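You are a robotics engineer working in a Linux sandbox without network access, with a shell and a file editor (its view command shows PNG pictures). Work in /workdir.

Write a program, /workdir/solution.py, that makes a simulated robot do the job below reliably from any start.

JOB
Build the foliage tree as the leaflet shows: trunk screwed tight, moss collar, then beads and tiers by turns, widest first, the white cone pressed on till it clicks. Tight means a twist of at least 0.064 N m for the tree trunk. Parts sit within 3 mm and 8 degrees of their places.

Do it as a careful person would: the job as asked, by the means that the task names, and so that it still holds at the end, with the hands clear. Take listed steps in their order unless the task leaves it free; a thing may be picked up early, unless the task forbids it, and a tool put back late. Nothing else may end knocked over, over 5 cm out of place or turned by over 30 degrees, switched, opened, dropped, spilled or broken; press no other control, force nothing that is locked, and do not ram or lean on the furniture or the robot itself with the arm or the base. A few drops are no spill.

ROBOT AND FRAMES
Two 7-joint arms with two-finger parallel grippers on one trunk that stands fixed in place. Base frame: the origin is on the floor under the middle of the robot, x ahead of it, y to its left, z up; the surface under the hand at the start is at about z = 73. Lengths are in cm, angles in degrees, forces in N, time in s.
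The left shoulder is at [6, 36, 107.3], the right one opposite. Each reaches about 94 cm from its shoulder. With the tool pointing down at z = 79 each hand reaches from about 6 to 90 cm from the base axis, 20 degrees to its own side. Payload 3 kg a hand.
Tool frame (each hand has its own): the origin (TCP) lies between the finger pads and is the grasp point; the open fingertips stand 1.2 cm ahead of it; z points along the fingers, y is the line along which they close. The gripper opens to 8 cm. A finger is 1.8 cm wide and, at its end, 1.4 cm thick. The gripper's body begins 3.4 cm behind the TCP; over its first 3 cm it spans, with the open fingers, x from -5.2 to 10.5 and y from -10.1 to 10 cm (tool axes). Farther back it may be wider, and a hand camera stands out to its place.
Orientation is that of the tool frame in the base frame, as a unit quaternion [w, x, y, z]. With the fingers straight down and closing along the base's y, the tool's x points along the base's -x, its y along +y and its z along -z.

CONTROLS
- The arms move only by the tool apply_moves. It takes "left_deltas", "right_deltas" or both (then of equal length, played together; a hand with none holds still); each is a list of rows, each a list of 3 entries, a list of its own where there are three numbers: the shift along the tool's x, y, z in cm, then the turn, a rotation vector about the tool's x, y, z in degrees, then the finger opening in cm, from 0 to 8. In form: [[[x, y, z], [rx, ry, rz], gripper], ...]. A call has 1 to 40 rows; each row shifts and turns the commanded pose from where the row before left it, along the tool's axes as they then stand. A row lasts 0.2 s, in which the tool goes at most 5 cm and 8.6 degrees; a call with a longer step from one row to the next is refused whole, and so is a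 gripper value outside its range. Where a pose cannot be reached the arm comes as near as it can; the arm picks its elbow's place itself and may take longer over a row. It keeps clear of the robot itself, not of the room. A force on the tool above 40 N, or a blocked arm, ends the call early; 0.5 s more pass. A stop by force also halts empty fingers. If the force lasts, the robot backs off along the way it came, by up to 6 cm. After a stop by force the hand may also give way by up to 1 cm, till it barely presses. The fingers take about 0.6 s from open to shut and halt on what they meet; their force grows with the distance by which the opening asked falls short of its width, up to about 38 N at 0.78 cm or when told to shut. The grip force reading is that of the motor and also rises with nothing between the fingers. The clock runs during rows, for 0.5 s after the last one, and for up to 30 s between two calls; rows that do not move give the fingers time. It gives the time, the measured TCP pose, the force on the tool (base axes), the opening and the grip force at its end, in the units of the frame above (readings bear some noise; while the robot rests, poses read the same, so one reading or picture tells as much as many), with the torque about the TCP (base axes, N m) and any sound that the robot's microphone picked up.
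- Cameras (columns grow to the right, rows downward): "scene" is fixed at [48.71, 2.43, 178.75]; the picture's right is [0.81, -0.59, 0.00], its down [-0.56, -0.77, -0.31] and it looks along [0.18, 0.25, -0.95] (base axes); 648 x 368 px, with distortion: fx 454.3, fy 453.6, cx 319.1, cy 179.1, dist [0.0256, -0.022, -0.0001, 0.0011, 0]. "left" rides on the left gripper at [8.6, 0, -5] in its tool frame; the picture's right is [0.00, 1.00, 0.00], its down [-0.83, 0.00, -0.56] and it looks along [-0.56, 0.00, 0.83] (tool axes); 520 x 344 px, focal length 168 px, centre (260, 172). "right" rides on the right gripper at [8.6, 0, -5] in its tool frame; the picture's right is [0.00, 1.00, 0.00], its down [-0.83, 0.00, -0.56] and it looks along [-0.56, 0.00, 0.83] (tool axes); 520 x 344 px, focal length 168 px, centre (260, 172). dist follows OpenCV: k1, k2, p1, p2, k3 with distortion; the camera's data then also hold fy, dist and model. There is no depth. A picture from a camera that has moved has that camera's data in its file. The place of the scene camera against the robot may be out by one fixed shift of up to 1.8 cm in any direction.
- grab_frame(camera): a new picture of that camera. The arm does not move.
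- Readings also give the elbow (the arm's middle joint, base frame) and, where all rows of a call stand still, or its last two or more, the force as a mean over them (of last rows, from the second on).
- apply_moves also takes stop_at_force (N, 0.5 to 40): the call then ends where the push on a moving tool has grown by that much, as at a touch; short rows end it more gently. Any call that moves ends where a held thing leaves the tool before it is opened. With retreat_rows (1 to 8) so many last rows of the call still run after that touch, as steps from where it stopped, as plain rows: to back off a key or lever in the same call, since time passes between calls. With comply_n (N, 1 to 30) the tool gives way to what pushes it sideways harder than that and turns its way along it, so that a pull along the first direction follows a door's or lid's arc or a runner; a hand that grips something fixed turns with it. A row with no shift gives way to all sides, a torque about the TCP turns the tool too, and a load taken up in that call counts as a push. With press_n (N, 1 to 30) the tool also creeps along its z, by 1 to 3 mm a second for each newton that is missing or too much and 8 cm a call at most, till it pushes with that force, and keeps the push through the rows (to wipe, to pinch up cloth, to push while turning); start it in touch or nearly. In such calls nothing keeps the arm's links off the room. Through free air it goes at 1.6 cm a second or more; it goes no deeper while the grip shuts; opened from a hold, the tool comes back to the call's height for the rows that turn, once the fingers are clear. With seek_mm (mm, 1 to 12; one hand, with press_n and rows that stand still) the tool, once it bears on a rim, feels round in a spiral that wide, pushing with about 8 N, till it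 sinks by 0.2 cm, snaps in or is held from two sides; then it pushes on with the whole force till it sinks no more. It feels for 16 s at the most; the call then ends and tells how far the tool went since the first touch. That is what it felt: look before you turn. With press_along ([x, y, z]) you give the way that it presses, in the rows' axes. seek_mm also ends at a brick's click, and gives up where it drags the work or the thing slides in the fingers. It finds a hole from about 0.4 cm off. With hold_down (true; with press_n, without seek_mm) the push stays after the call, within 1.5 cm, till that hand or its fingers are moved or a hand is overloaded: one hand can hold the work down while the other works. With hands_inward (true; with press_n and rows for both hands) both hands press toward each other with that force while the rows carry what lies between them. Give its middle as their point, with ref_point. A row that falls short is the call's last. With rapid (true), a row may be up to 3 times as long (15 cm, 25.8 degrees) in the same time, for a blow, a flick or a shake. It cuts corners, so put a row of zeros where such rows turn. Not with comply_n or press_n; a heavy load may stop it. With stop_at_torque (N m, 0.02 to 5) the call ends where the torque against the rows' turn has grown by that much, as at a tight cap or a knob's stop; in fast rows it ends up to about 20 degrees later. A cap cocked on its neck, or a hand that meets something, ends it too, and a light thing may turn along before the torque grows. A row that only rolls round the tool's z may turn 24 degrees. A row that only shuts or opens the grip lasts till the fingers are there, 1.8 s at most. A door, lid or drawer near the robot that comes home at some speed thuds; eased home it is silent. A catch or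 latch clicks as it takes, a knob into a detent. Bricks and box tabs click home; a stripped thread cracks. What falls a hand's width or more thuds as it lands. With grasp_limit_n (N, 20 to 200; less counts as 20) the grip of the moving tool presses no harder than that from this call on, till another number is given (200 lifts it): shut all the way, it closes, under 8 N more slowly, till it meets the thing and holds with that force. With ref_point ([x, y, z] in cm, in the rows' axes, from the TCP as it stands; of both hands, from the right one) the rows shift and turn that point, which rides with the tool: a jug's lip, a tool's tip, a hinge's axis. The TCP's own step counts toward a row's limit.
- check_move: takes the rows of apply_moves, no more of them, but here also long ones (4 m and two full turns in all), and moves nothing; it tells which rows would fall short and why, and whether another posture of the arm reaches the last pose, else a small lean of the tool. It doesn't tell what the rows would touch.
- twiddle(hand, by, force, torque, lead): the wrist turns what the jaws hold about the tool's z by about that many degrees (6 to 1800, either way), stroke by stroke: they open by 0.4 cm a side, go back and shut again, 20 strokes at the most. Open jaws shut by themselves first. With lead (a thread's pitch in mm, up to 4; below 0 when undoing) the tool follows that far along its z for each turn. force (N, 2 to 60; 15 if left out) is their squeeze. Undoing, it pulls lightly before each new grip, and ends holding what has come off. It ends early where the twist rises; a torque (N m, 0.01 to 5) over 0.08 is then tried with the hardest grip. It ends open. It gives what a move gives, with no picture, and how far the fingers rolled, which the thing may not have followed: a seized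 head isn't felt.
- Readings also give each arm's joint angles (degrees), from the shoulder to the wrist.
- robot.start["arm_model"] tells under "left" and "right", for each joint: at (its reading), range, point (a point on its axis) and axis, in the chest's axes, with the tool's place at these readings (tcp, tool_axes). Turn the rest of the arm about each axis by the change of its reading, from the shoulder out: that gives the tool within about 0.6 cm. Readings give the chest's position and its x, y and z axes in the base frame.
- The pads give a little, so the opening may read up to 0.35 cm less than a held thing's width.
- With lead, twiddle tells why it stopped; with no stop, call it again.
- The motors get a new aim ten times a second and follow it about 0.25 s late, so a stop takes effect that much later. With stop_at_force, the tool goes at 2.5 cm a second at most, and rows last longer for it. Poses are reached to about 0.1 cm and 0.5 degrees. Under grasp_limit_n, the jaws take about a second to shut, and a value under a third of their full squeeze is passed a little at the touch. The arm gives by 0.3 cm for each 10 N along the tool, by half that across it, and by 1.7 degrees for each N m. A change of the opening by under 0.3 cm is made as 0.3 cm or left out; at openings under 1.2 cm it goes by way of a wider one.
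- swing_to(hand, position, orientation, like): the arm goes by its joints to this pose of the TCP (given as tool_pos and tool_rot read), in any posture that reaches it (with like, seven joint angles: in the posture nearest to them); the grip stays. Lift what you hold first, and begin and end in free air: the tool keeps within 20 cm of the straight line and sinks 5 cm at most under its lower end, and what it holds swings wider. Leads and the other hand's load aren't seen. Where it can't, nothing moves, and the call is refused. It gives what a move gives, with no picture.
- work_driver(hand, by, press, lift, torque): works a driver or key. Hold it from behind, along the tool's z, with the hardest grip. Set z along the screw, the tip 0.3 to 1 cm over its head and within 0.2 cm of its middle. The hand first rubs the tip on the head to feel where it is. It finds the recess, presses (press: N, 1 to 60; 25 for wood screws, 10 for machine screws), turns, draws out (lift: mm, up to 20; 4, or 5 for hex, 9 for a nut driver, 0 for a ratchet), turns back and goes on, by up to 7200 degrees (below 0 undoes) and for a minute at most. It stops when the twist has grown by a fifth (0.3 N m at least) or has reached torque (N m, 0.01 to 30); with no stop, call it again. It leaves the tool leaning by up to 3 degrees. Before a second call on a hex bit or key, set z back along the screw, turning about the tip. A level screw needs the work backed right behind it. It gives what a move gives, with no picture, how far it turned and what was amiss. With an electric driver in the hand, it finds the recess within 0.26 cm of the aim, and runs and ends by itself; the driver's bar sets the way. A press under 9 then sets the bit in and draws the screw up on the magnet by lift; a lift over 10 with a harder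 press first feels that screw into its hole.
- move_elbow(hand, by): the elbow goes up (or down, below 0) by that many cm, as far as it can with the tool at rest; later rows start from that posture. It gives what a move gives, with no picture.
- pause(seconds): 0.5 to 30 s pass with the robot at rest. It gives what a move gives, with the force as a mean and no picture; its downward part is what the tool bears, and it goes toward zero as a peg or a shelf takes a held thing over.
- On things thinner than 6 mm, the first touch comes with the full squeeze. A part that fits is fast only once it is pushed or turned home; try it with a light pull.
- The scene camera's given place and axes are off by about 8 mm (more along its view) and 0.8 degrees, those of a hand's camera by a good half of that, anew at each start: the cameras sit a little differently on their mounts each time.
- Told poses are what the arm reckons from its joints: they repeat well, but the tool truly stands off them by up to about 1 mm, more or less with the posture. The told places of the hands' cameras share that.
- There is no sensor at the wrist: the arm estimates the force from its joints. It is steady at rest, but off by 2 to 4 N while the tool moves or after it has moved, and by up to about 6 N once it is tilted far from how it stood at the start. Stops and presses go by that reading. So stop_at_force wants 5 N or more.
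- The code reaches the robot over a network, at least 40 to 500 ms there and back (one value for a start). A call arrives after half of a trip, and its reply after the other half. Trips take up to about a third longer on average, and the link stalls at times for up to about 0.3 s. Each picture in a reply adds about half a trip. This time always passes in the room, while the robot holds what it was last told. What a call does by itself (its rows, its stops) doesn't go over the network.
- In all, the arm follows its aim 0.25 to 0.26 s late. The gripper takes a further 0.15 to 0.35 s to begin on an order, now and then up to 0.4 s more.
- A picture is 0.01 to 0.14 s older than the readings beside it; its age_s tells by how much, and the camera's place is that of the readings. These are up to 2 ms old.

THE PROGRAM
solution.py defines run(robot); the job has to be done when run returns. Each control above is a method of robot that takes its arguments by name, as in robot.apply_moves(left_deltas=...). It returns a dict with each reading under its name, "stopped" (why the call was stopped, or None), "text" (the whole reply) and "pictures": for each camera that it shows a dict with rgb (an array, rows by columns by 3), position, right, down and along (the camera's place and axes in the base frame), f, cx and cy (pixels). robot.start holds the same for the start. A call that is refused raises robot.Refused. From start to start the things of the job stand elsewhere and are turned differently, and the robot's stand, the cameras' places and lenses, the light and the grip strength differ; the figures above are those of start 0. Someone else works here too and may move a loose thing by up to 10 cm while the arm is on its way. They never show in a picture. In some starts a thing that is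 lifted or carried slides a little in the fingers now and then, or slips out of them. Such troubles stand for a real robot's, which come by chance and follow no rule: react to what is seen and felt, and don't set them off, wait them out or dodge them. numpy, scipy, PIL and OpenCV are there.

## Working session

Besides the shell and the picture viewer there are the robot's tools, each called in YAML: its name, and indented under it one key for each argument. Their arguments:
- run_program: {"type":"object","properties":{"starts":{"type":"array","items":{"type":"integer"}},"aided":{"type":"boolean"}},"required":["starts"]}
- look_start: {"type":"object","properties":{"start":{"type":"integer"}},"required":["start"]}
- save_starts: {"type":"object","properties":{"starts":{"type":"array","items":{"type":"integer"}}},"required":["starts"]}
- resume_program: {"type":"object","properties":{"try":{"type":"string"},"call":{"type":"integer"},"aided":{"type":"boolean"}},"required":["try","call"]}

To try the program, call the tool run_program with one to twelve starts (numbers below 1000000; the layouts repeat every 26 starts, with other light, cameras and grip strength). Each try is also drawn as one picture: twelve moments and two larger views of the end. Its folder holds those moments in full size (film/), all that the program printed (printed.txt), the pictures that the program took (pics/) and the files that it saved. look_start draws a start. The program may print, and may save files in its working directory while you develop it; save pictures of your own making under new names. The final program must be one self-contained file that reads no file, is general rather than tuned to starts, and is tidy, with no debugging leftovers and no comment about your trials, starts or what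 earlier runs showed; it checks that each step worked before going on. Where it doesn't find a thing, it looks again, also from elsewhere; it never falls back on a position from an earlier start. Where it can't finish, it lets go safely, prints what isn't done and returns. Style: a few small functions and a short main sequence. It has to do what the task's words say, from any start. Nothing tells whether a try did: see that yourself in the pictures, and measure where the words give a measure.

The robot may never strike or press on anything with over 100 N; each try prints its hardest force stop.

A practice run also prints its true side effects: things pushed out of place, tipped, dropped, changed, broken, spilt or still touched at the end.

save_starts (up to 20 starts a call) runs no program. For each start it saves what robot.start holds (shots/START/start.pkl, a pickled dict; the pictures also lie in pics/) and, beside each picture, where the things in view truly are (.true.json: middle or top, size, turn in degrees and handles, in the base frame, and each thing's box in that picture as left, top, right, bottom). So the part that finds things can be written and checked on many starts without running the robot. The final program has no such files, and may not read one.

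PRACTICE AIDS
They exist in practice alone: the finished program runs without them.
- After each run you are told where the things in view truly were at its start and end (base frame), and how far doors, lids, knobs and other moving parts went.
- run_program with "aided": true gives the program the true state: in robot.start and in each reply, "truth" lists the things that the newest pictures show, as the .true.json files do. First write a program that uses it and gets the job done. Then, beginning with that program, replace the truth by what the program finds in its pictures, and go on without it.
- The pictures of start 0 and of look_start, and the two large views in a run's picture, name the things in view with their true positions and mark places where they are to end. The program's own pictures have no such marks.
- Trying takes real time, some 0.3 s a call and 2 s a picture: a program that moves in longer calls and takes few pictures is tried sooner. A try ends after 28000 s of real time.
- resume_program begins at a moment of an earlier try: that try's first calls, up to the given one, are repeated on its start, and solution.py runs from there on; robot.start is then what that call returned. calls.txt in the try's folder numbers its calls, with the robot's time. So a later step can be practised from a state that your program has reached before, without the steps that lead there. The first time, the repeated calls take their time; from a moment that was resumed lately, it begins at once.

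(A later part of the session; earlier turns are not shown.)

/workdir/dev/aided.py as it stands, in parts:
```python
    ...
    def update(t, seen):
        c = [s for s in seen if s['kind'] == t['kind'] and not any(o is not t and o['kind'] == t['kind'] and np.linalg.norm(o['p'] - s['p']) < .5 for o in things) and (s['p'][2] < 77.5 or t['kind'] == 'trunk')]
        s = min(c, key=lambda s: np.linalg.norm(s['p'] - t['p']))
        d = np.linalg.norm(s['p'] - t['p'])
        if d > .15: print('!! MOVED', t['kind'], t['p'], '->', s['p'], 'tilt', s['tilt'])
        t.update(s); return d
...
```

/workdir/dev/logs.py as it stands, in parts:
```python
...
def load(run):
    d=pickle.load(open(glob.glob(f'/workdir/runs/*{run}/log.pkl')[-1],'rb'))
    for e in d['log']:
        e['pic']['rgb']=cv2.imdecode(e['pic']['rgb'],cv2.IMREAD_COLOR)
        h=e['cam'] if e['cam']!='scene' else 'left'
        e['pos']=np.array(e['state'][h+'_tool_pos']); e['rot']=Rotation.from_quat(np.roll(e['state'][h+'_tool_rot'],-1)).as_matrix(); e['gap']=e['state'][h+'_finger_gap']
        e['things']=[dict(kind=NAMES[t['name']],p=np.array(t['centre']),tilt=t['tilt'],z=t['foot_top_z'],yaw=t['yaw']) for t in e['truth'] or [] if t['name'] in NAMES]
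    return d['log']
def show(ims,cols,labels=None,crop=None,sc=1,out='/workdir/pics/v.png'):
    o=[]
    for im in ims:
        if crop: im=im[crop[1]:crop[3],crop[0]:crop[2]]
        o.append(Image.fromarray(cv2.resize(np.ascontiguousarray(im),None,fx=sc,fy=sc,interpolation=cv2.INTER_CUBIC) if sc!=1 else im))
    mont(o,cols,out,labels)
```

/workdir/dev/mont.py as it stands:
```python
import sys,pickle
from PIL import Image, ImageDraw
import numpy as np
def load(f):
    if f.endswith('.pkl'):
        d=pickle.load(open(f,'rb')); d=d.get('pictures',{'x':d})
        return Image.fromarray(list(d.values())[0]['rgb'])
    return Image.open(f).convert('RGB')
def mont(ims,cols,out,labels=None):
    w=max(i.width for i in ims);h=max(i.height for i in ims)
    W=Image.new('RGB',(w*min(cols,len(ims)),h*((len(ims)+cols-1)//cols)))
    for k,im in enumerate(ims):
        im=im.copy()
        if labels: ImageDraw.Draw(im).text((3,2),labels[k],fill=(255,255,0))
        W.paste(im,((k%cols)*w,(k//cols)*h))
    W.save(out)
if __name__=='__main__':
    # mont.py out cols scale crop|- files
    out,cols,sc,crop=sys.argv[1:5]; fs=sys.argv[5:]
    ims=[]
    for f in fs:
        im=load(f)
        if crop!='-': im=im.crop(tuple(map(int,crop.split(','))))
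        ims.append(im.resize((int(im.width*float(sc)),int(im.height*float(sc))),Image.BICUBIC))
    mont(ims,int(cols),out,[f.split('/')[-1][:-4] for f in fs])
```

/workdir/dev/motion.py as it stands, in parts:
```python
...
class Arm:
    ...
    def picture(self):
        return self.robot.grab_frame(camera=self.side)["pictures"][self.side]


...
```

View /workdir/pics/v.png

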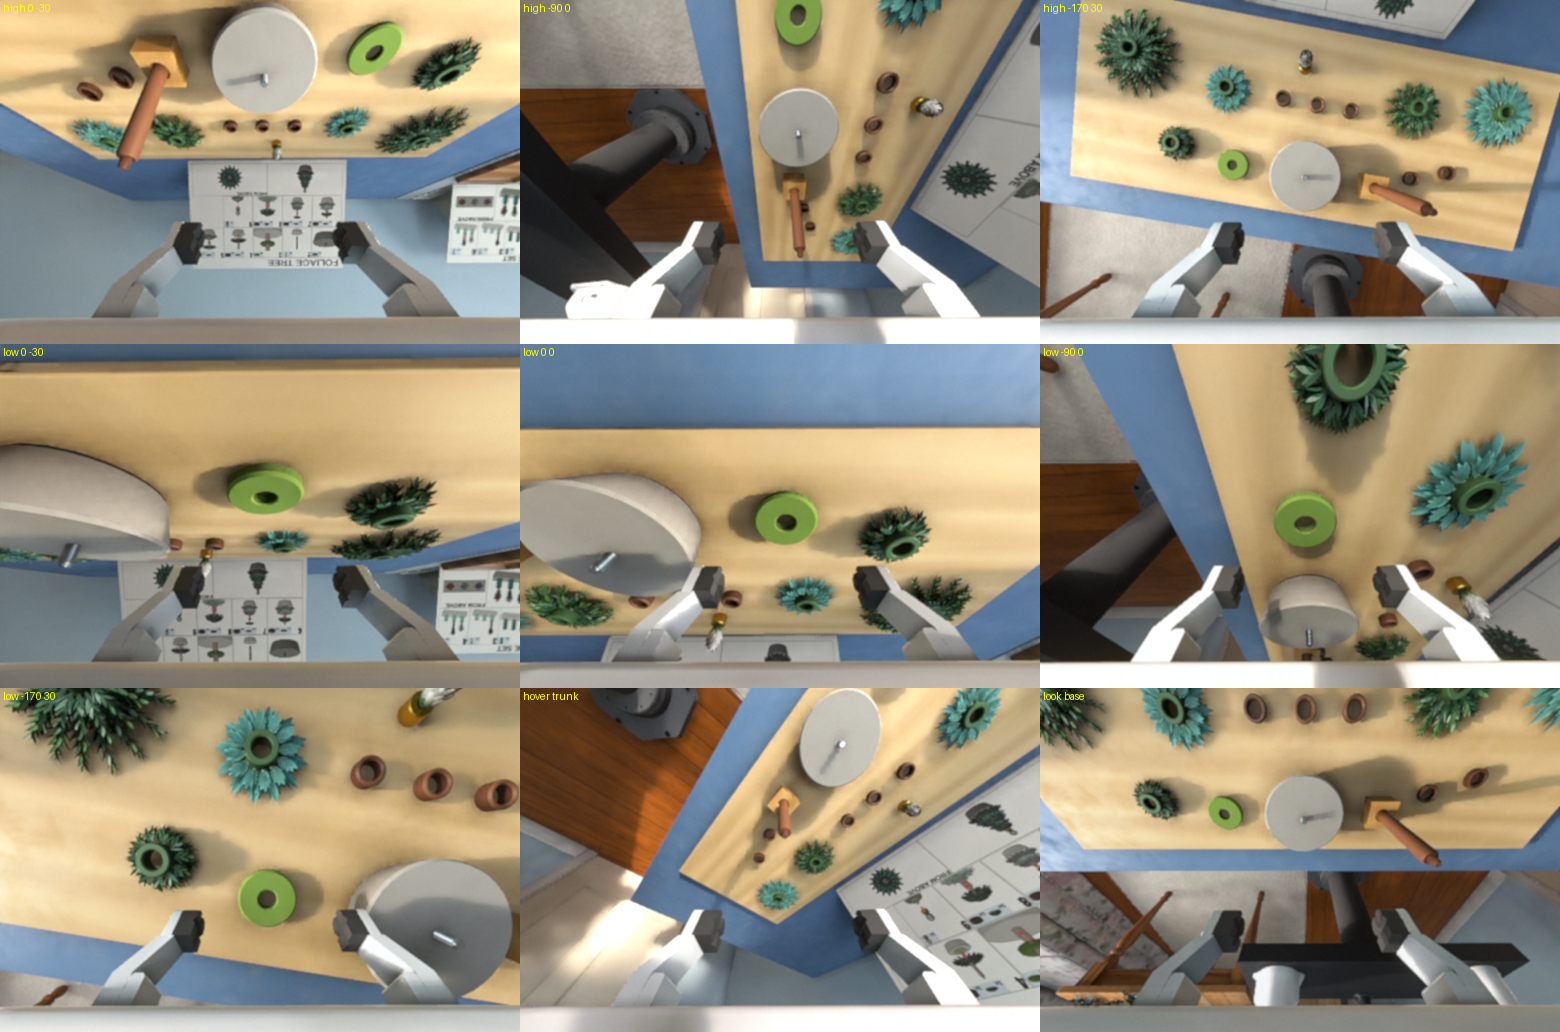

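```bash
cd /workdir/dev && cat > vis0.py <<'E'
import numpy as np, cv2
from scipy.spatial.transform import Rotation
from scipy.optimize import least_squares
UP=np.array([0,0,1.])
class View:
    def __init__(self, picture, mount=np.zeros(6)):
        self.picture=picture
        told=np.array([picture[k] for k in ("right","down","along")])
        self.eye=np.array(picture["position"])+mount[:3]@told
        self.axes=Rotation.from_rotvec(np.radians(mount[3:])).as_matrix()@told
        self.f=picture["f"]; self.centre=np.array([picture["cx"],picture["cy"]])-OFF
    def project(self,p):
        c=(p-self.eye)@self.axes.T
        return self.f*c[...,:2]/np.maximum(c[...,2:],.1)+self.centre
    def ray(self,uv):
        uv=(np.asarray(uv)-self.centre)/self.f
        return np.concatenate([uv,np.ones_like(uv[...,:1])],-1)@self.axes
    def sample(self,uv):
        if 'flt' not in self.picture: self.picture['flt']=cv2.GaussianBlur(self.picture['rgb'].astype(np.float32),(0,0),.6)
        return cv2.remap(self.picture['flt'],uv.astype(np.float32),None,cv2.INTER_CUBIC,borderMode=cv2.BORDER_REPLICATE)
OFF=.5
def outline(profile,eye,crease=.5):
    """edge points, tangents and weights of a turned body, seen from eye (own frame)"""
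    profile=np.array(profile,float); far,azimuth=np.hypot(*eye[:2]),np.arctan2(eye[1],eye[0])
    d=np.diff(profile,axis=0); normal=np.c_[d[:,1],-d[:,0]]
    slope=normal[:,0]*far; level=normal[:,1]*(eye[2]-profile[:-1,1])-normal[:,0]*profile[:-1,0]
    out=[]
    at=lambda r,h,t:np.stack(np.broadcast_arrays(r*np.cos(t+azimuth),r*np.sin(t+azimuth),h),-1)
    for i in range(1,len(profile)-1):
        r,h=profile[i]; t=np.linspace(-np.pi,np.pi,int(16+10*r),endpoint=False)
        facing=(slope[i-1]*np.cos(t)+level[i-1]>0).astype(int)+(slope[i]*np.cos(t)+level[i]>0)
        out.append(np.c_[at(r,h,t),at(r,h,t+.01),np.array([0,1,crease])[facing]*2*np.pi*r/len(t)])
    for i in range(len(d)):
        if slope[i]>abs(level[i]):
            n=int(2+3*np.hypot(*d[i])); s=(np.arange(n)+.5)/n
            for t in np.arccos(-level[i]/slope[i])*np.array([-1,1]):
                out.append(np.c_[at(*(profile[i]+s[:,None]*d[i]).T,t),at(*(profile[i]+(s[:,None]+.01)*d[i]).T,t),np.full(n,np.hypot(*d[i])/n)])
    out=np.concatenate(out); out=out[out[:,6]>0]
    return out[:,:3],out[:,3:6],out[:,6]
def scores(view,profile,places,frame=np.eye(3),crease=.5,gap=.8,power=.7):
    mid=places.mean(0)
    a,b,w=outline(profile,(view.eye-mid)@frame,crease); a,b=a@frame.T,b@frame.T
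    t=view.project(b+mid)-view.project(a+mid); n=gap*t[:,::-1]*[1,-1]/np.linalg.norm(t,axis=1,keepdims=True)
    uv=view.project(places[:,None]+a)
    step=np.linalg.norm(view.sample(uv+n)-view.sample(uv-n),axis=-1)
    return step**power@w/w.sum()
def locate(view,profile,guess,reach,**kw):
    px=np.linalg.norm(guess-view.eye)/view.f
    for reach,step in ((reach,px*.7),(px,px/4),(px/4,px/16)):
        g=np.arange(-int(reach/step),int(reach/step)+1)*step
        places=guess+np.stack(np.broadcast_arrays(g[:,None],g[None],0.),-1).reshape(-1,3)
        s=scores(view,profile,places,**kw); guess=places[s.argmax()]
    return guess,s.max()
SH={'collar':[(.9,0),(2.7,0),(2.7,1),(.9,1),(.9,0)],'bead':[(.9,0),(1.3,0),(1.3,1.2),(.9,1.2),(.9,0)],
    'base':[(0,0),(5.6,0),(5.6,4),(0,4)],'hub':[(1.5,0),(1.5,1.4),(.9,1.4),(.9,0)],
    'trunk':[(.8,6),(.8,14),(.42,14),(.42,15.2),(0,15.2)],'topper':[(0,0),(1,0),(1,1.1),(.7,1.1)]}
def shape(k): return SH.get(k,SH['hub'])
def draw(view,profile,p,sc=4,half=40,frame=np.eye(3),mid=None):
    a,b,w=outline(profile,(view.eye-p)@frame); uv=view.project(a@frame.T+p); c=(uv.mean(0) if mid is None else view.project(mid)).round().astype(int)
    c=np.clip(c,-50,[570,400]); im=cv2.copyMakeBorder(view.picture['rgb'],200,200,200,200,0)[c[1]+200-half:c[1]+200+half,c[0]+200-half:c[0]+200+half]
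    im=cv2.resize(im,None,fx=sc,fy=sc,interpolation=cv2.INTER_CUBIC)
    for q in (uv-c+half+.5)*sc-.5: cv2.circle(im,tuple((q*16).round().astype(int).tolist()),12,(255,0,255),-1,cv2.LINE_AA,4)
    return im
def bundle(obs,targets,mount,H=None):
    """obs: picture, target index, pixel of (target + lift)"""
    def res(x):
        T=x[7:].reshape(-1,2); r=[]
        for pic,i,lift,uv in obs: r.append((View(pic,x[:6]).project(np.r_[T[i],x[6]+lift])-uv)/.4)
        return np.r_[np.concatenate(r),x[:3]/.4,x[3:6]/.5]
    s=least_squares(res,np.r_[mount,targets[0,2],targets[:,:2].ravel()],loss='soft_l1')
    return s.x[:6],np.c_[s.x[7:].reshape(-1,2),np.full(len(targets),s.x[6])],np.sqrt(np.mean(s.fun[:-6]**2))*.4
E
cat > c1.py <<'E'
from logs import *
from vis0 import *
import time
def visible(v,p,r):
    uv=v.project(p+np.array([[r,0,0],[-r,0,0],[0,r,0],[0,-r,0]])); return (uv>[5,5]).all() and (uv<[515,215]).all()
def calib(L,idx,kinds):
    th=[t for t in L[2]['things'] if t['kind'] in kinds]
    T=np.array([[*t['p'][:2],74.1] for t in th]); mount=np.zeros(6)
    for it in range(3):
        obs=[]
        for j in idx:
            v=View(L[j]['pic'],mount)
            for i,t in enumerate(th):
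                sh=shape(t['kind']); h=max(q[1] for q in sh)
                d=v.eye-T[i]
                if visible(v,T[i]+h*UP,max(q[0] for q in sh)) and np.hypot(*d[:2])<2.2*d[2]:
                    p,s=locate(v,sh,T[i],1.3 if it==0 else .3); obs.append((L[j]['pic'],i,.7*h,v.project(p+.7*h*UP)))
        mount,T,rms=bundle(obs,T,mount)
    return mount,T,rms,len(obs),th
if __name__=='__main__':
  M={}
  for s in range(101,113):
    L=load(f'011_start{s}')
    for name,idx,kinds in (('high',range(3,11),('collar','base','narrow','narrowest')),('low',range(11,19),('collar',)),('all',range(0,19),('collar','base','narrow','narrowest','middle'))):
        if s==110: idx=[i for i in idx if [t for t in L[i]['things'] if t['kind']=='collar' and abs(t['p'][0]-67.2)<.2]]
        m,T,rms,n,th=calib(L,idx,kinds)
        print(s,name.ljust(4),m,'floor %.2f rms %.2f n %d'%(T[0,2],rms,n),(T[:,:2]-[t['p'][:2] for t in th]).ravel())
    M[s]=m
  pickle.dump(M,open('mounts.pkl','wb'))
E
time python c1.py
```

```text
101 high [-0.09  0.17 -0.29 -0.55  0.15 -0.07] floor 73.65 rms 0.68 n 24 [-0.08  0.18  0.18  0.29  0.24  1.12 -0.01 -0.12]
101 low  [-0.17  0.04 -0.11  0.03 -0.02  0.08] floor 74.05 rms 0.25 n 7 [-0.09 -0.13]
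101 all  [-0.14  0.14  0.01 -0.3   0.1  -0.18] floor 74.18 rms 0.97 n 57 [-0.1  -0.12  0.29 -0.49 -0.06 -0.16 -0.01  0.28 -0.12 -0.05]
102 high [-0.02  0.09  1.36  0.19  0.42  0.2 ] floor 77.16 rms 0.67 n 23 [-0.31 -2.1  -2.42 -2.65 -0.86 -2.85 -0.55  0.08]
102 low  [-0.08 -0.7   0.19 -0.2   0.19 -0.12] floor 73.76 rms 0.20 n 7 [-0.12 -0.06]
102 all  [-0.11 -0.64  0.12 -0.2   0.16  0.13] floor 73.85 rms 1.18 n 54 [-0.11 -0.08  0.35 -0.76 -0.08 -0.29 -0.28  0.95 -0.13 -0.04]
103 high [ 0.14  0.09 -0.37 -0.45  0.55  0.48] floor 71.82 rms 0.94 n 24 [ 0.27  1.23  1.69  1.78  0.87  3.06  0.52 -0.49]
103 low  [-0.02  0.11 -0.2   0.12 -0.06  0.04] floor 73.70 rms 0.33 n 7 [ 0.03 -0.04]
103 all  [ 0.13  0.44  0.43 -0.47  0.54  0.6 ] floor 73.98 rms 1.15 n 59 [ 0.06 -0.04  0.59 -0.53  0.2   0.1   0.18  0.72  0.06  0.01]
104 high [-0.21 -0.36 -0.2   0.04  0.18  0.1 ] floor 72.89 rms 0.93 n 24 [0.13 0.83 0.6  0.83 1.35 2.03 0.1  0.25]
104 low  [-0.17 -0.14  0.02 -0.07  0.07 -0.01] floor 73.78 rms 0.10 n 7 [0.06 0.18]
104 all  [-0.08  0.08  0.3  -0.49  0.49  0.05] floor 73.98 rms 1.12 n 56 [ 0.04  0.17  0.49 -0.33 -0.01 -0.02  1.09  0.75 -0.01  0.26]
105 high [ 0.56  0.01  0.12 -0.91  0.39  0.72] floor 73.24 rms 0.84 n 24 [-0.21  0.67  0.34  0.68  0.13  1.59 -0.02  0.03]
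105 low  [ 0.17 -0.24 -0.03 -0.09 -0.37  0.21] floor 73.95 rms 0.34 n 7 [-0.13  0.11]
105 all  [ 0.2  -0.09  0.6  -0.39 -0.09  0.37] floor 74.14 rms 1.06 n 54 [-0.22  0.02  0.15 -0.13 -0.12  0.03 -0.38  0.44 -0.24  0.22]
106 high [ 0.84 -0.18  0.6  -0.03  0.2   0.37] floor 76.07 rms 1.48 n 22 [ 0.05 -0.71 -1.1  -1.19 -0.01 -1.43 -0.19 -0.19]
106 low  [ 0.6  -0.49  0.19 -0.19 -0.09 -0.02] floor 74.14 rms 0.19 n 7 [0.18 0.  ]
106 all  [ 0.54 -0.72  0.33  0.12 -0.42  0.08] floor 73.99 rms 0.84 n 55 [ 0.19  0.01  0.63 -0.41  0.33  0.05 -0.06  0.63  0.15  0.03]
107 high [-0.48  1.43  2.79  0.25 -0.35 -0.11] floor 80.60 rms 1.52 n 22 [-0.62 -3.85 -5.   -5.13 -1.22 -7.27 -1.01  0.2 ]
107 low  [-0.31  0.07 -0.05  0.06  0.84 -0.36] floor 73.82 rms 0.52 n 7 [-0.19  0.04]
107 all  [-0.58  0.21 -0.28  0.08 -0.05 -0.14] floor 74.12 rms 0.96 n 59 [-0.22  0.01  0.44 -0.55 -0.05  0.11 -0.13  0.62 -0.22  0.04]
108 high [ 0.32 -0.25 -0.06 -0.63 -0.13  0.67] floor 73.20 rms 0.65 n 23 [-0.03  0.54  0.53  0.7   0.29  1.63  0.03 -0.01]
108 low  [ 0.27 -0.12  0.05 -0.07 -0.22  0.1 ] floor 74.17 rms 0.12 n 7 [-0.06  0.04]
108 all  [ 0.3  -0.11  0.35 -0.56 -0.08  0.41] floor 74.05 rms 1.04 n 55 [-0.07  0.05  0.33 -0.52  0.07  0.    0.14  0.6  -0.15  0.08]
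109 high [0.11 0.65 0.61 2.16 0.34 0.54] floor 79.40 rms 1.44 n 23 [-0.91 -3.08 -3.65 -3.57 -0.75 -4.9  -1.02 -0.28]
109 low  [-0.15  0.22 -0.3   0.11 -0.25  0.26] floor 73.87 rms 0.35 n 7 [-0.17 -0.15]
109 all  [-0.17  0.4  -0.24 -0.58 -0.25  0.39] floor 73.96 rms 1.23 n 60 [-0.18 -0.17  1.35 -1.16 -0.03 -0.16 -0.1   0.58 -0.21 -0.05]
110 high [-0.02  0.22  0.16 -0.52  0.36  0.28] floor 74.25 rms 1.00 n 24 [ 0.2  -0.14  0.24 -0.09  0.54  0.45  0.14 -0.14]
110 low  [-0.07  0.05 -0.01  0.03 -0.06  0.06] floor 74.00 rms 0.12 n 4 [ 0.17 -0.02]
110 all  [ 0.09  0.2   0.2  -1.03  0.55  0.12] floor 73.87 rms 1.09 n 51 [ 0.19  0.01  0.55 -0.56  0.31 -0.06  0.43  0.71  0.11  0.06]
111 high [ 0.61 -0.06 -0.08  0.1   0.05  0.01] floor 73.61 rms 0.57 n 24 [ 0.14  0.03  0.09 -0.1   0.58  1.05  0.1  -0.27]
111 low  [ 0.55  0.09 -0.04  0.04 -0.21  0.06] floor 73.85 rms 0.16 n 7 [ 0.04 -0.16]
111 all  [ 0.61  0.39  0.18 -0.85  0.1   0.11] floor 74.04 rms 1.15 n 58 [ 0.03 -0.15  0.46 -0.69  0.14 -0.17  0.18  0.49 -0.01 -0.1 ]
112 high [ 0.12  0.25  0.06  0.68  0.3  -0.  ] floor 75.35 rms 0.91 n 24 [-0.46 -0.91 -1.39 -1.08 -0.24 -0.75 -0.2   0.44]
112 low  [-0.29  0.37 -0.32  0.12 -0.36  0.43] floor 74.38 rms 1.35 n 7 [-0.38 -0.19]
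112 all  [-0.06  0.29 -0.39 -0.03  0.1  -0.35] floor 74.26 rms 1.04 n 59 [-0.3  -0.1   0.09 -0.29 -0.18 -0.09 -0.14  0.52 -0.29  0.08]
real	0m23.346s
user	0m23.810s
sys	0m0.244s
```

```bash
cd /workdir/dev && cat > v1.py <<'E'
from logs import *
from vis0 import *
from c1 import calib
ims=[];lab=[]
for s in (108,106,107):
    L=load(f'011_start{s}')
    m,T,rms,n,th=calib(L,range(11,19),('collar',))
    for i in (11,12,22,24,26,32,34,38):
        e=L[i]; k=e['tag'].split()[1] if i>18 else 'collar'
        t=min([t for t in e['things'] if t['kind']==k],key=lambda t:np.linalg.norm(t['p']-e['pos']))
        v=View(e['pic'],m); g=np.r_[t['p'][:2],T[0,2]]
        p,sc=locate(v,shape(k),g,.8)
        ims.append(draw(v,shape(k),p,sc=3 if k=='collar' else 4,half=40 if k=='collar' else 30,mid=p+13*UP if k=='trunk' else None)); lab.append(f'{k} {(p-g)[:2]} {sc:.1f}')
show(ims,8,lab)
E
python v1.py
```

```text
(no output)
```

View /workdir/pics/v.png

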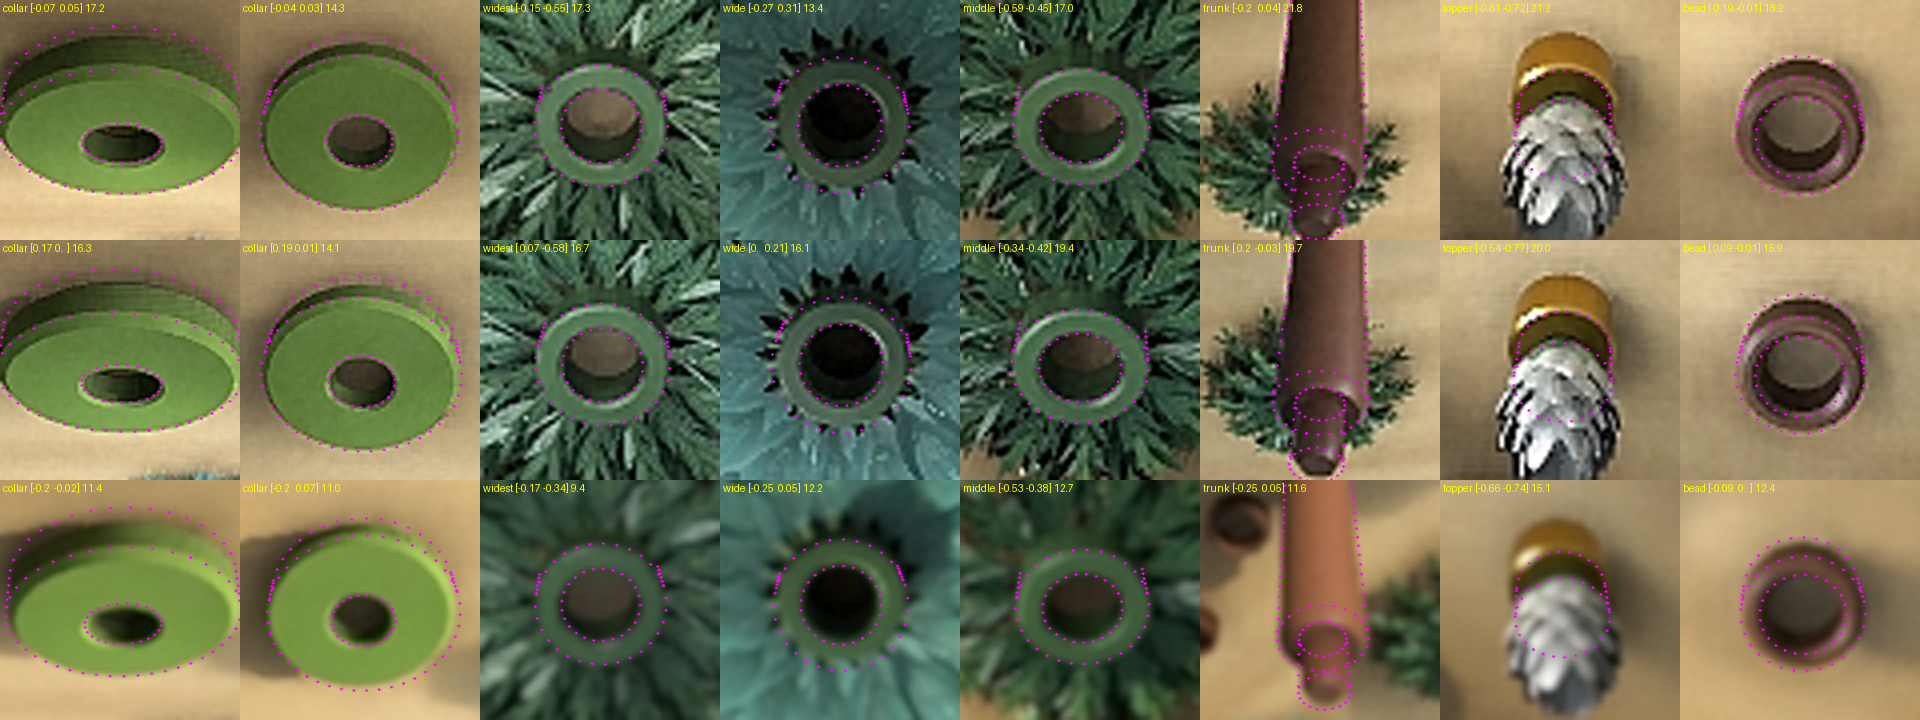

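```bash
cd /workdir/dev && cat > v1.py <<'E'
from logs import *
from vis0 import *
from kin import proj
ims=[];lab=[]
for r,tags in (('010_start103',['open topper','shut topper','look trunk','open trunk','screwed','open bead','shut bead','open collar','open widest','touch topper']),):
    L=load(r)
    for tag in tags:
        e=[e for e in L if e['tag']==tag][0]
        im=e['pic']['rgb'][150:280,200:320] if tag!='look trunk' else e['pic']['rgb'][100:230,200:320]
        ims.append(im); lab.append(tag)
show(ims,5,lab,sc=3.2)
for t in L[2]['truth'][:16]: print(t['name'],t['size'],t['foot_top_z'])
E
python v1.py
```

```text
moss collar [5.4, 5.4, 1.0] [74.1, 75.1]
spacer bead [2.6, 2.6, 1.2] [74.1, 75.3]
widest tier [15.0, 15.0, 2.3] [74.1, 76.4]
spacer bead [2.6, 2.6, 1.2] [74.1, 75.3]
wide tier [12.8, 12.8, 1.7] [74.1, 75.8]
spacer bead [2.6, 2.6, 1.2] [74.1, 75.3]
middle tier [10.6, 10.6, 2.3] [74.1, 76.4]
spacer bead [2.6, 2.6, 1.2] [74.1, 75.3]
narrow tier [8.6, 8.6, 1.7] [74.1, 75.8]
spacer bead [2.6, 2.6, 1.2] [74.1, 75.3]
narrowest tier [6.6, 6.6, 2.2] [74.1, 76.3]
tree trunk [1.6, 1.6, 15.2] [74.1, 89.2]
white cone topper [2.1, 2.1, 4.2] [74.1, 78.3]
concrete tree base [11.2, 11.2, 5.4] [74.1, 79.5]
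tree board [82.0, 32.0, 4.1] [73.0, 77.1]
```

View /workdir/pics/v.png

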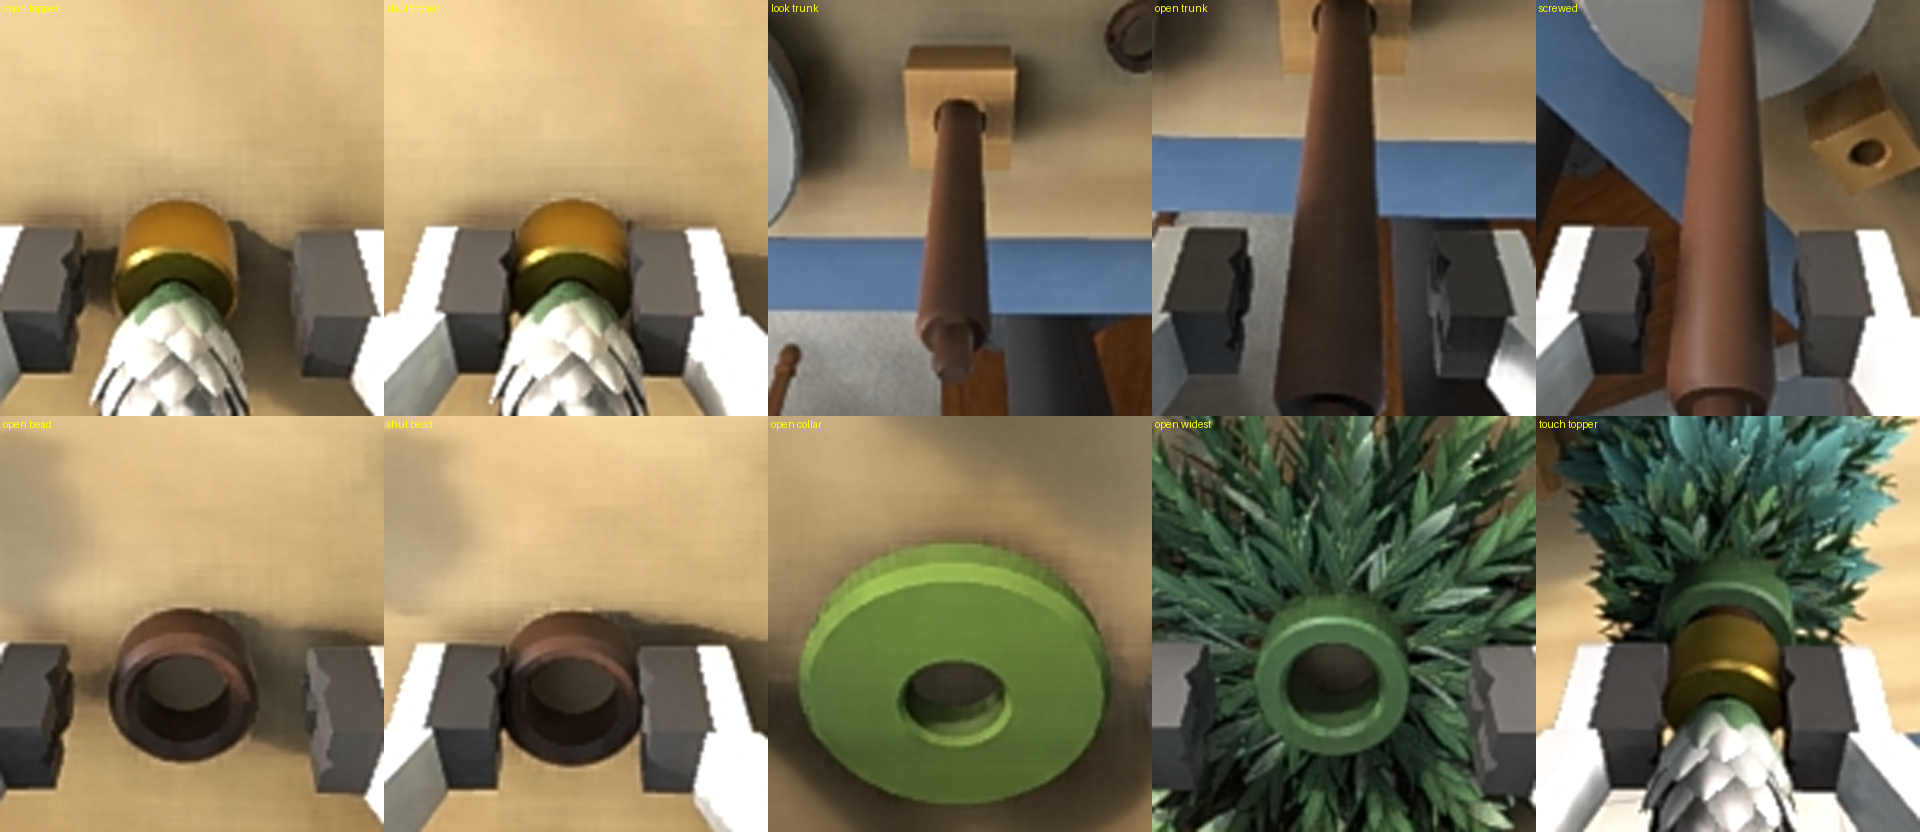

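```bash
cd /workdir/dev && cat >> vis0.py <<'E'
def ring(R,H,c,r=.86,k=.08,foot=0):
    return [(0,foot),(R-c,foot),(R,foot+c),(R,H-c),(R-c,H),(r+k,H),(r,H-k),(r,foot)]
HT={'widest':2.3,'wide':1.7,'middle':2.3,'narrow':1.7,'narrowest':2.2}
SH.update(collar=ring(2.7,1,.2),bead=ring(1.3,1.2,.15),base=[(0,0),(5.5,0),(5.6,.1),(5.6,3.9),(5.5,4),(0,4)])
for k,h in HT.items(): SH[k]=[(1.5,h-.6),(1.5,h-.1),(1.4,h),(.94,h),(.86,h-.08),(.86,h-1)]
E
cat > c2.py <<'E'
from logs import *
import vis0
from vis0 import *
from c1 import calib
from scipy.optimize import minimize
starts=(103,105,106,108,112)
D={s:load(f'011_start{s}') for s in starts}
for c in (.1,.15,.2,.25,.3):
  for r,k in ((.86,.08),(.86,.15),(.9,.1)):
    SH['collar']=ring(2.7,1,c,r,k); tot=[];R=[];F=[]
    for s,L in D.items():
        m,T,rms,n,th=calib(L,range(11,19),('collar',))
        tot.append(np.mean([locate(View(L[i]['pic'],m),SH['collar'],T[0],.2)[1] for i in range(11,19)])); R.append(rms); F.append(T[0,2])
    print(c,r,k,'%.2f'%np.mean(tot),np.array(R),np.array(F))
E
time python c2.py
```

```text
0.1 0.86 0.08 14.14 [0.5  0.35 0.12 0.12 0.6 ] [73.53 73.97 74.1  74.2  74.65]
0.1 0.86 0.15 13.38 [0.21 0.55 0.09 0.14 0.82] [73.68 74.02 74.3  74.23 74.75]
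0.1 0.9 0.1 13.90 [0.29 0.48 0.15 0.14 0.29] [73.73 74.01 74.28 74.21 74.62]
0.15 0.86 0.08 14.53 [0.27 0.48 0.08 0.1  0.49] [73.84 73.96 74.17 74.16 74.52]
0.15 0.86 0.15 14.68 [0.22 0.42 0.07 0.1  0.85] [73.61 74.08 74.19 74.15 74.21]
0.15 0.9 0.1 14.27 [0.33 0.43 0.09 0.11 0.56] [73.53 74.02 74.16 74.17 74.55]
0.2 0.86 0.08 14.49 [0.27 0.39 0.22 0.11 0.72] [73.88 73.78 74.23 74.14 74.6 ]
0.2 0.86 0.15 14.21 [0.31 0.32 0.09 0.12 0.83] [73.8  73.96 74.17 74.16 74.69]
0.2 0.9 0.1 14.40 [0.33 0.46 0.13 0.12 0.84] [73.56 73.97 74.21 74.15 74.66]
0.25 0.86 0.08 14.15 [0.26 0.49 0.14 0.14 0.36] [73.8  73.87 74.24 74.16 74.31]
0.25 0.86 0.15 13.88 [0.45 0.59 0.06 0.14 0.47] [73.59 73.93 74.21 74.22 74.37]
0.25 0.9 0.1 12.08 [0.45 0.63 0.04 0.14 0.52] [73.53 73.92 74.58 74.21 74.59]
0.3 0.86 0.08 11.80 [0.76 0.69 0.02 0.37 0.21] [73.39 73.99 74.53 74.2  74.32]
0.3 0.86 0.15 11.98 [0.62 0.55 0.   0.33 0.22] [73.52 73.86 74.65 74.29 74.34]
0.3 0.9 0.1 13.51 [0.63 0.57 0.07 0.26 0.25] [73.48 74.08 74.19 74.29 74.34]
real	0m26.845s
user	0m28.081s
sys	0m2.157s
```

```bash
cd /workdir/dev && cat > c2.py <<'E'
from logs import *
from vis0 import *
from c1 import calib
SH['collar']=ring(2.7,1,.17,.86,.1)
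ims=[];lab=[]
for s in (112,105,103):
    L=load(f'011_start{s}')
    m,T,rms,n,th=calib(L,range(11,19),('collar',))
    print(s,m,T)
    for i in range(11,19):
        v=View(L[i]['pic'],m); p,sc=locate(v,SH['collar'],T[0],1)
        print('  ',L[i]['tag'].ljust(12),(p-T[0])[:2],'%.1f'%sc,'age',L[i]['pic']['age_s'],L[i]['pos'],L[i]['rot'].T@(L[i]['pic']['position']-L[i]['pos']))
        ims.append(draw(v,SH['collar'],p,sc=2.6,half=45)); lab.append(L[i]['tag'])
show(ims,8,lab)
E
time python c2.py
```

```text
112 [-0.03  0.46 -0.2   0.18 -0.01  0.01] [[66.99 39.99 74.39]]
   low 0 -30    [0.29 0.03] 14.7 age 0.051 [67.21 40.08 80.98] [ 8.78 -0.09 -5.16]
   low 0 0      [-0.01  0.  ] 12.9 age 0.046 [67.23 39.95 81.03] [ 8.82 -0.02 -5.04]
   low -90 0    [ 0.   -0.24] 11.9 age 0.041 [67.24 39.89 80.99] [ 8.59 -0.25 -5.06]
   low -170 0   [-0.27 -0.01] 11.3 age 0.036 [67.23 40.05 80.96] [ 8.4  -0.04 -5.07]
   low -170 30  [-0.16  0.01] 11.8 age 0.054 [67.25 40.13 81.07] [ 8.39  0.09 -5.16]
   low -90 0    [ 0.04 -0.25] 11.4 age 0.035 [67.18 39.79 80.99] [ 8.67 -0.25 -5.02]
   low 0 0      [0.   0.01] 12.8 age 0.05 [67.16 40.08 81.01] [ 8.82  0.03 -5.05]
   low 80 0     [0.02 0.01] 14.7 age 0.048 [67.24 39.95 80.96] [ 8.68  0.22 -5.01]
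105 [ 0.16 -0.22 -0.04 -0.08 -0.36  0.26] [[67.13 40.18 74.03]]
   low 0 -30    [-0.01  0.02] 13.2 age 0.068 [67.29 39.96 81.03] [ 8.69  0.21 -5.05]
   low 0 0      [0.04 0.  ] 12.5 age 0.071 [67.27 40.04 81.05] [ 8.66  0.13 -5.04]
   low -90 0    [-0.02 -0.01] 12.6 age 0.099 [67.22 40.   81.02] [ 8.79 -0.1  -5.03]
   low -170 0   [0.02 0.  ] 13.9 age 0.093 [67.16 40.02 81.06] [ 8.63 -0.21 -5.01]
   low -170 30  [-0.02 -0.18] 12.1 age 0.091 [67.31 40.09 80.91] [ 8.55  0.03 -5.11]
   low -90 0    [ 0.   -0.11] 11.4 age 0.095 [67.09 39.9  81.01] [ 8.74 -0.06 -5.07]
   low 0 0      [-0.01  0.06] 12.7 age 0.089 [67.21 40.   81.07] [ 8.7   0.18 -5.04]
   low 80 0     [ 0.03 -0.05] 14.1 age 0.083 [67.25 40.02 80.93] [ 8.51  0.12 -5.05]
103 [-0.    0.11 -0.02  0.05  0.   -0.  ] [[67.29 39.91 73.82]]
   low 0 -30    [-0.24 -0.05] 14.5 age 0.045 [67.16 40.06 81.03] [ 8.58 -0.19 -5.02]
   low 0 0      [0.01 0.06] 15.0 age 0.048 [67.19 39.96 80.9 ] [ 8.56 -0.16 -5.09]
   low -90 0    [0.05 0.15] 11.4 age 0.02 [67.22 39.89 81.09] [ 8.53  0.04 -5.05]
   low -170 0   [0.14 0.08] 14.9 age 0.029 [67.24 40.12 81.01] [ 8.66  0.15 -5.04]
   low -170 30  [0.04 0.14] 14.7 age 0.042 [67.24 40.08 81.1 ] [ 8.57  0.2  -4.96]
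   low -90 0    [0.07 0.16] 11.2 age 0.024 [67.13 39.81 80.83] [ 8.51  0.06 -5.04]
   low 0 0      [-0.19  0.03] 15.4 age 0.029 [67.22 40.15 80.94] [ 8.59 -0.18 -5.06]
   low 80 0     [-0.12 -0.09] 15.0 age 0.045 [67.21 39.93 80.95] [ 8.76 -0.08 -5.03]
real	0m2.528s
user	0m2.797s
sys	0m0.108s
```

View /workdir/pics/v.png

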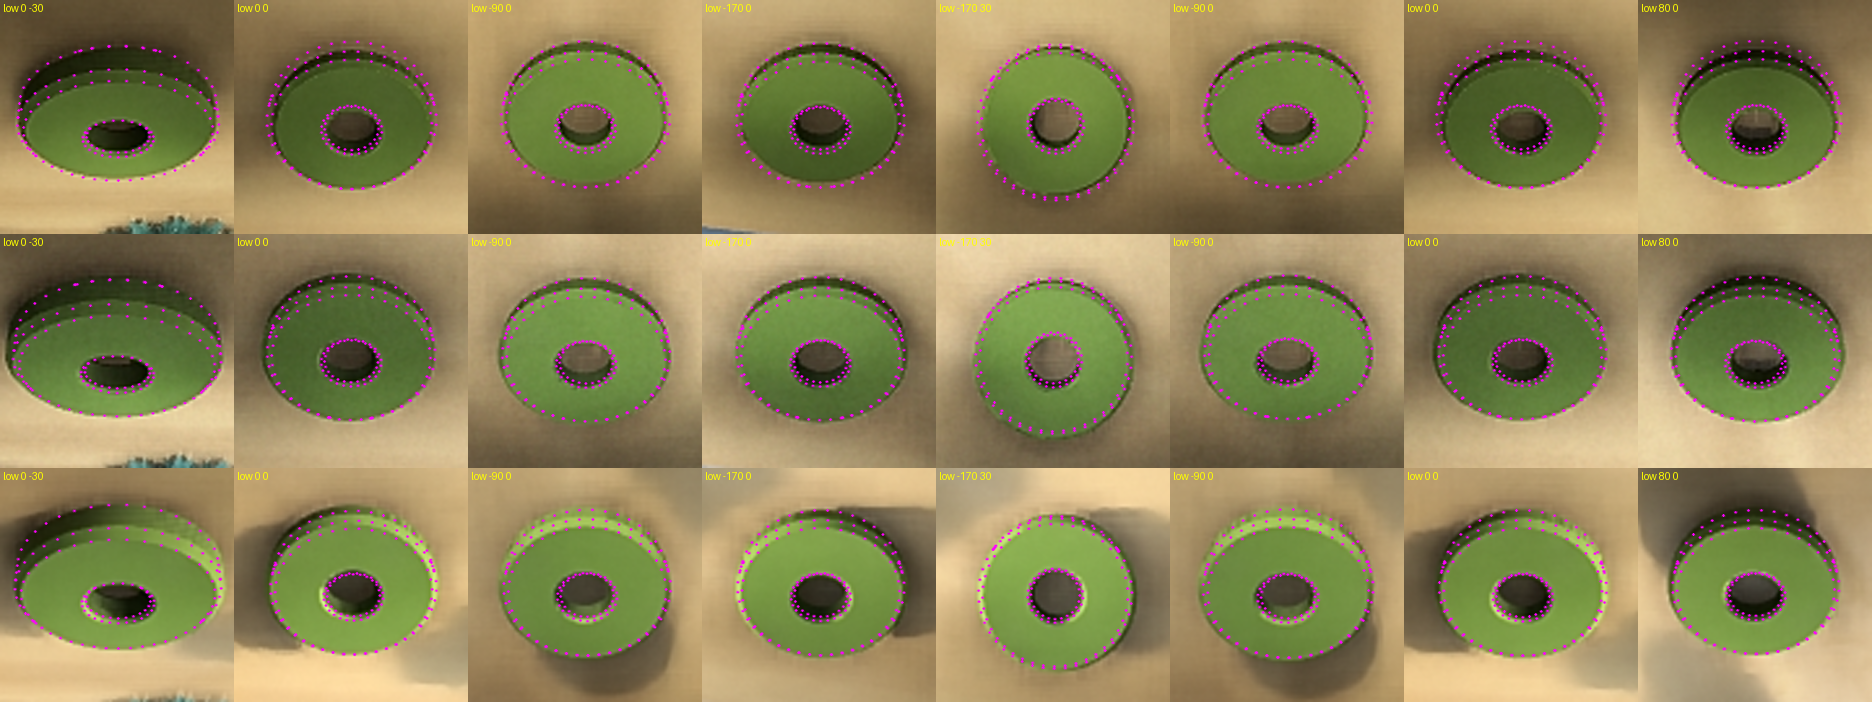

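```bash
cd /workdir/dev && cat > c3.py <<'E'
from logs import *
np.set_printoptions(precision=3)
for s in (101,102,105,108,112):
    L=load(f'011_start{s}')
    # told = pos + rot@a + b
    A=np.concatenate([np.c_[e['rot'],np.eye(3)] for e in L]); y=np.concatenate([e['pic']['position']-e['pos'] for e in L])
    x,*_=np.linalg.lstsq(A,y,rcond=None); print(s,'tool',x[:3],'world',x[3:],'rms',np.std(A@x-y))
    c,sn=np.cos(np.radians(34)),np.sin(np.radians(34)); N=np.array([[0,1,0],[-c,0,-sn],[-sn,0,c]])
    E=np.array([Rotation.from_matrix(np.array([e['pic'][k] for k in ('right','down','along')])@e['rot']@N.T).as_rotvec(degrees=True) for e in L])
    W=np.array([e['rot']@N.T@r for e,r in zip(L,E)])
    print('   cam-frame',E.mean(0),E.std(0),' world',W.mean(0),W.std(0))
    Rw=[ (e['rot']@N.T).T for e in L]
    A=np.concatenate([np.c_[np.eye(3),r] for r in Rw]); x,*_=np.linalg.lstsq(A,E.ravel(),rcond=None); print('   joint',x,np.std(A@x-E.ravel()))
print(L[0]['pic']['right'],L[0]['pic']['position'],L[0]['state']['left_tool_rot'])
E
python c3.py
```

```text
101 tool [ 8.627  0.001 -5.058] world [-0.051 -0.131 -0.022] rms 0.032960960634299076
   cam-frame [ 0.211  0.019 -0.033] [0.059 0.072 0.066]  world [0.041 0.002 0.036] [0.139 0.177 0.07 ]
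   joint [ 0.218  0.005 -0.006 -0.025 -0.005  0.028] 0.06466227970542013
102 tool [ 8.621 -0.002 -5.027] world [-0.177 -0.048  0.01 ] rms 0.0260137791558991
   cam-frame [ 0.227 -0.011 -0.007] [0.058 0.058 0.055]  world [0.07  0.054 0.001] [0.143 0.173 0.057]
   joint [ 0.222  0.007 -0.019  0.005  0.035 -0.019] 0.05345309144991362
105 tool [ 8.626  0.007 -5.036] world [-0.071  0.154 -0.009] rms 0.04143756319754562
   cam-frame [ 0.214 -0.004 -0.037] [0.076 0.072 0.077]  world [0.036 0.059 0.027] [0.159 0.165 0.077]
   joint [ 0.222  0.014 -0.037 -0.031  0.044 -0.012] 0.06891488638138288
108 tool [ 8.62   0.002 -5.062] world [-0.1    0.133 -0.026] rms 0.03416290954232513
   cam-frame [ 0.244 -0.033  0.001] [0.075 0.099 0.088]  world [ 0.088  0.072 -0.012] [0.152 0.196 0.097]
   joint [ 0.236 -0.015 -0.002  0.028  0.061 -0.007] 0.07962480587136628
112 tool [ 8.616  0.003 -5.048] world [-0.215 -0.033 -0.006] rms 0.032808415059909043
   cam-frame [0.209 0.015 0.013] [0.084 0.081 0.106]  world [ 0.039 -0.064 -0.008] [0.146 0.177 0.102]
   joint [ 0.225 -0.017  0.025 -0.031 -0.084  0.021] 0.0773392323409163
[-0.001  1.     0.   ] [ 55.15  49.94 111.07] [-0.001, 0.0, 1.0, -0.001]
```

```bash
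cd /workdir/dev && cat > c3.py <<'E'
from logs import *
np.set_printoptions(precision=2)
for s in (105,112):
    L=load(f'011_start{s}')
    A=np.concatenate([np.c_[e['rot'],np.eye(3)] for e in L]); y=np.concatenate([e['pic']['position']-e['pos'] for e in L])
    x,*_=np.linalg.lstsq(A,y,rcond=None); r=(y-A@x).reshape(-1,3)
    print(s,' | '.join(f"{e['tag']} {q}" for e,q in zip(L[8:30],r[8:30])))
E
python c3.py
```

```text
105 high -90 0 [ 0.06 -0.01  0.02] | high 0 0 [0.02 0.01 0.03] | high 80 0 [-0.02 -0.01  0.03] | low 0 -30 [ 0.01  0.05 -0.01] | low 0 0 [ 0.04 -0.03  0.01] | low -90 0 [-0.04  0.01 -0.  ] | low -170 0 [ 0.04  0.06 -0.02] | low -170 30 [-0.03 -0.2   0.04] | low -90 0 [ 0.01 -0.04  0.04] | low 0 0 [-0.    0.02  0.01] | low 80 0 [-0.02 -0.02  0.03] | hover collar [ 0.    0.01 -0.02] | look collar [ 0.02 -0.04 -0.07] | hover widest [-0.01 -0.    0.02] | look widest [-0.01  0.02 -0.05] | hover wide [0.02 0.   0.02] | look wide [-0.03 -0.02 -0.02] | hover middle [-0.01 -0.02  0.05] | look middle [-0.02 -0.01 -0.03] | hover narrow [0.03 0.13 0.01] | look narrow [-0.   -0.01 -0.07] | hover narrowest [-0.02  0.05 -0.  ]
112 high -90 0 [ 0.03  0.   -0.02] | high 0 0 [ 0.01 -0.   -0.01] | high 80 0 [-0.02  0.02 -0.  ] | low 0 -30 [ 0.02 -0.06  0.02] | low 0 0 [0.01 0.01 0.  ] | low -90 0 [-0.04  0.    0.02] | low -170 0 [-0.    0.04  0.02] | low -170 30 [-0.02 -0.09 -0.01] | low -90 0 [-0.04  0.09 -0.02] | low 0 0 [0.01 0.06 0.01] | low 80 0 [-0.01  0.01 -0.03] | hover collar [-0.02 -0.04 -0.  ] | look collar [-0.02 -0.01 -0.06] | hover widest [-0.02 -0.04 -0.  ] | look widest [-0.06 -0.03 -0.07] | hover wide [ 0.   -0.    0.09] | look wide [ 0.02 -0.   -0.07] | hover middle [ 0.04 -0.    0.02] | look middle [-0.02 -0.02 -0.04] | hover narrow [-0.02 -0.09  0.04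] | look narrow [0.01 0.02 0.04] | hover narrowest [ 0.01  0.01 -0.01]
```

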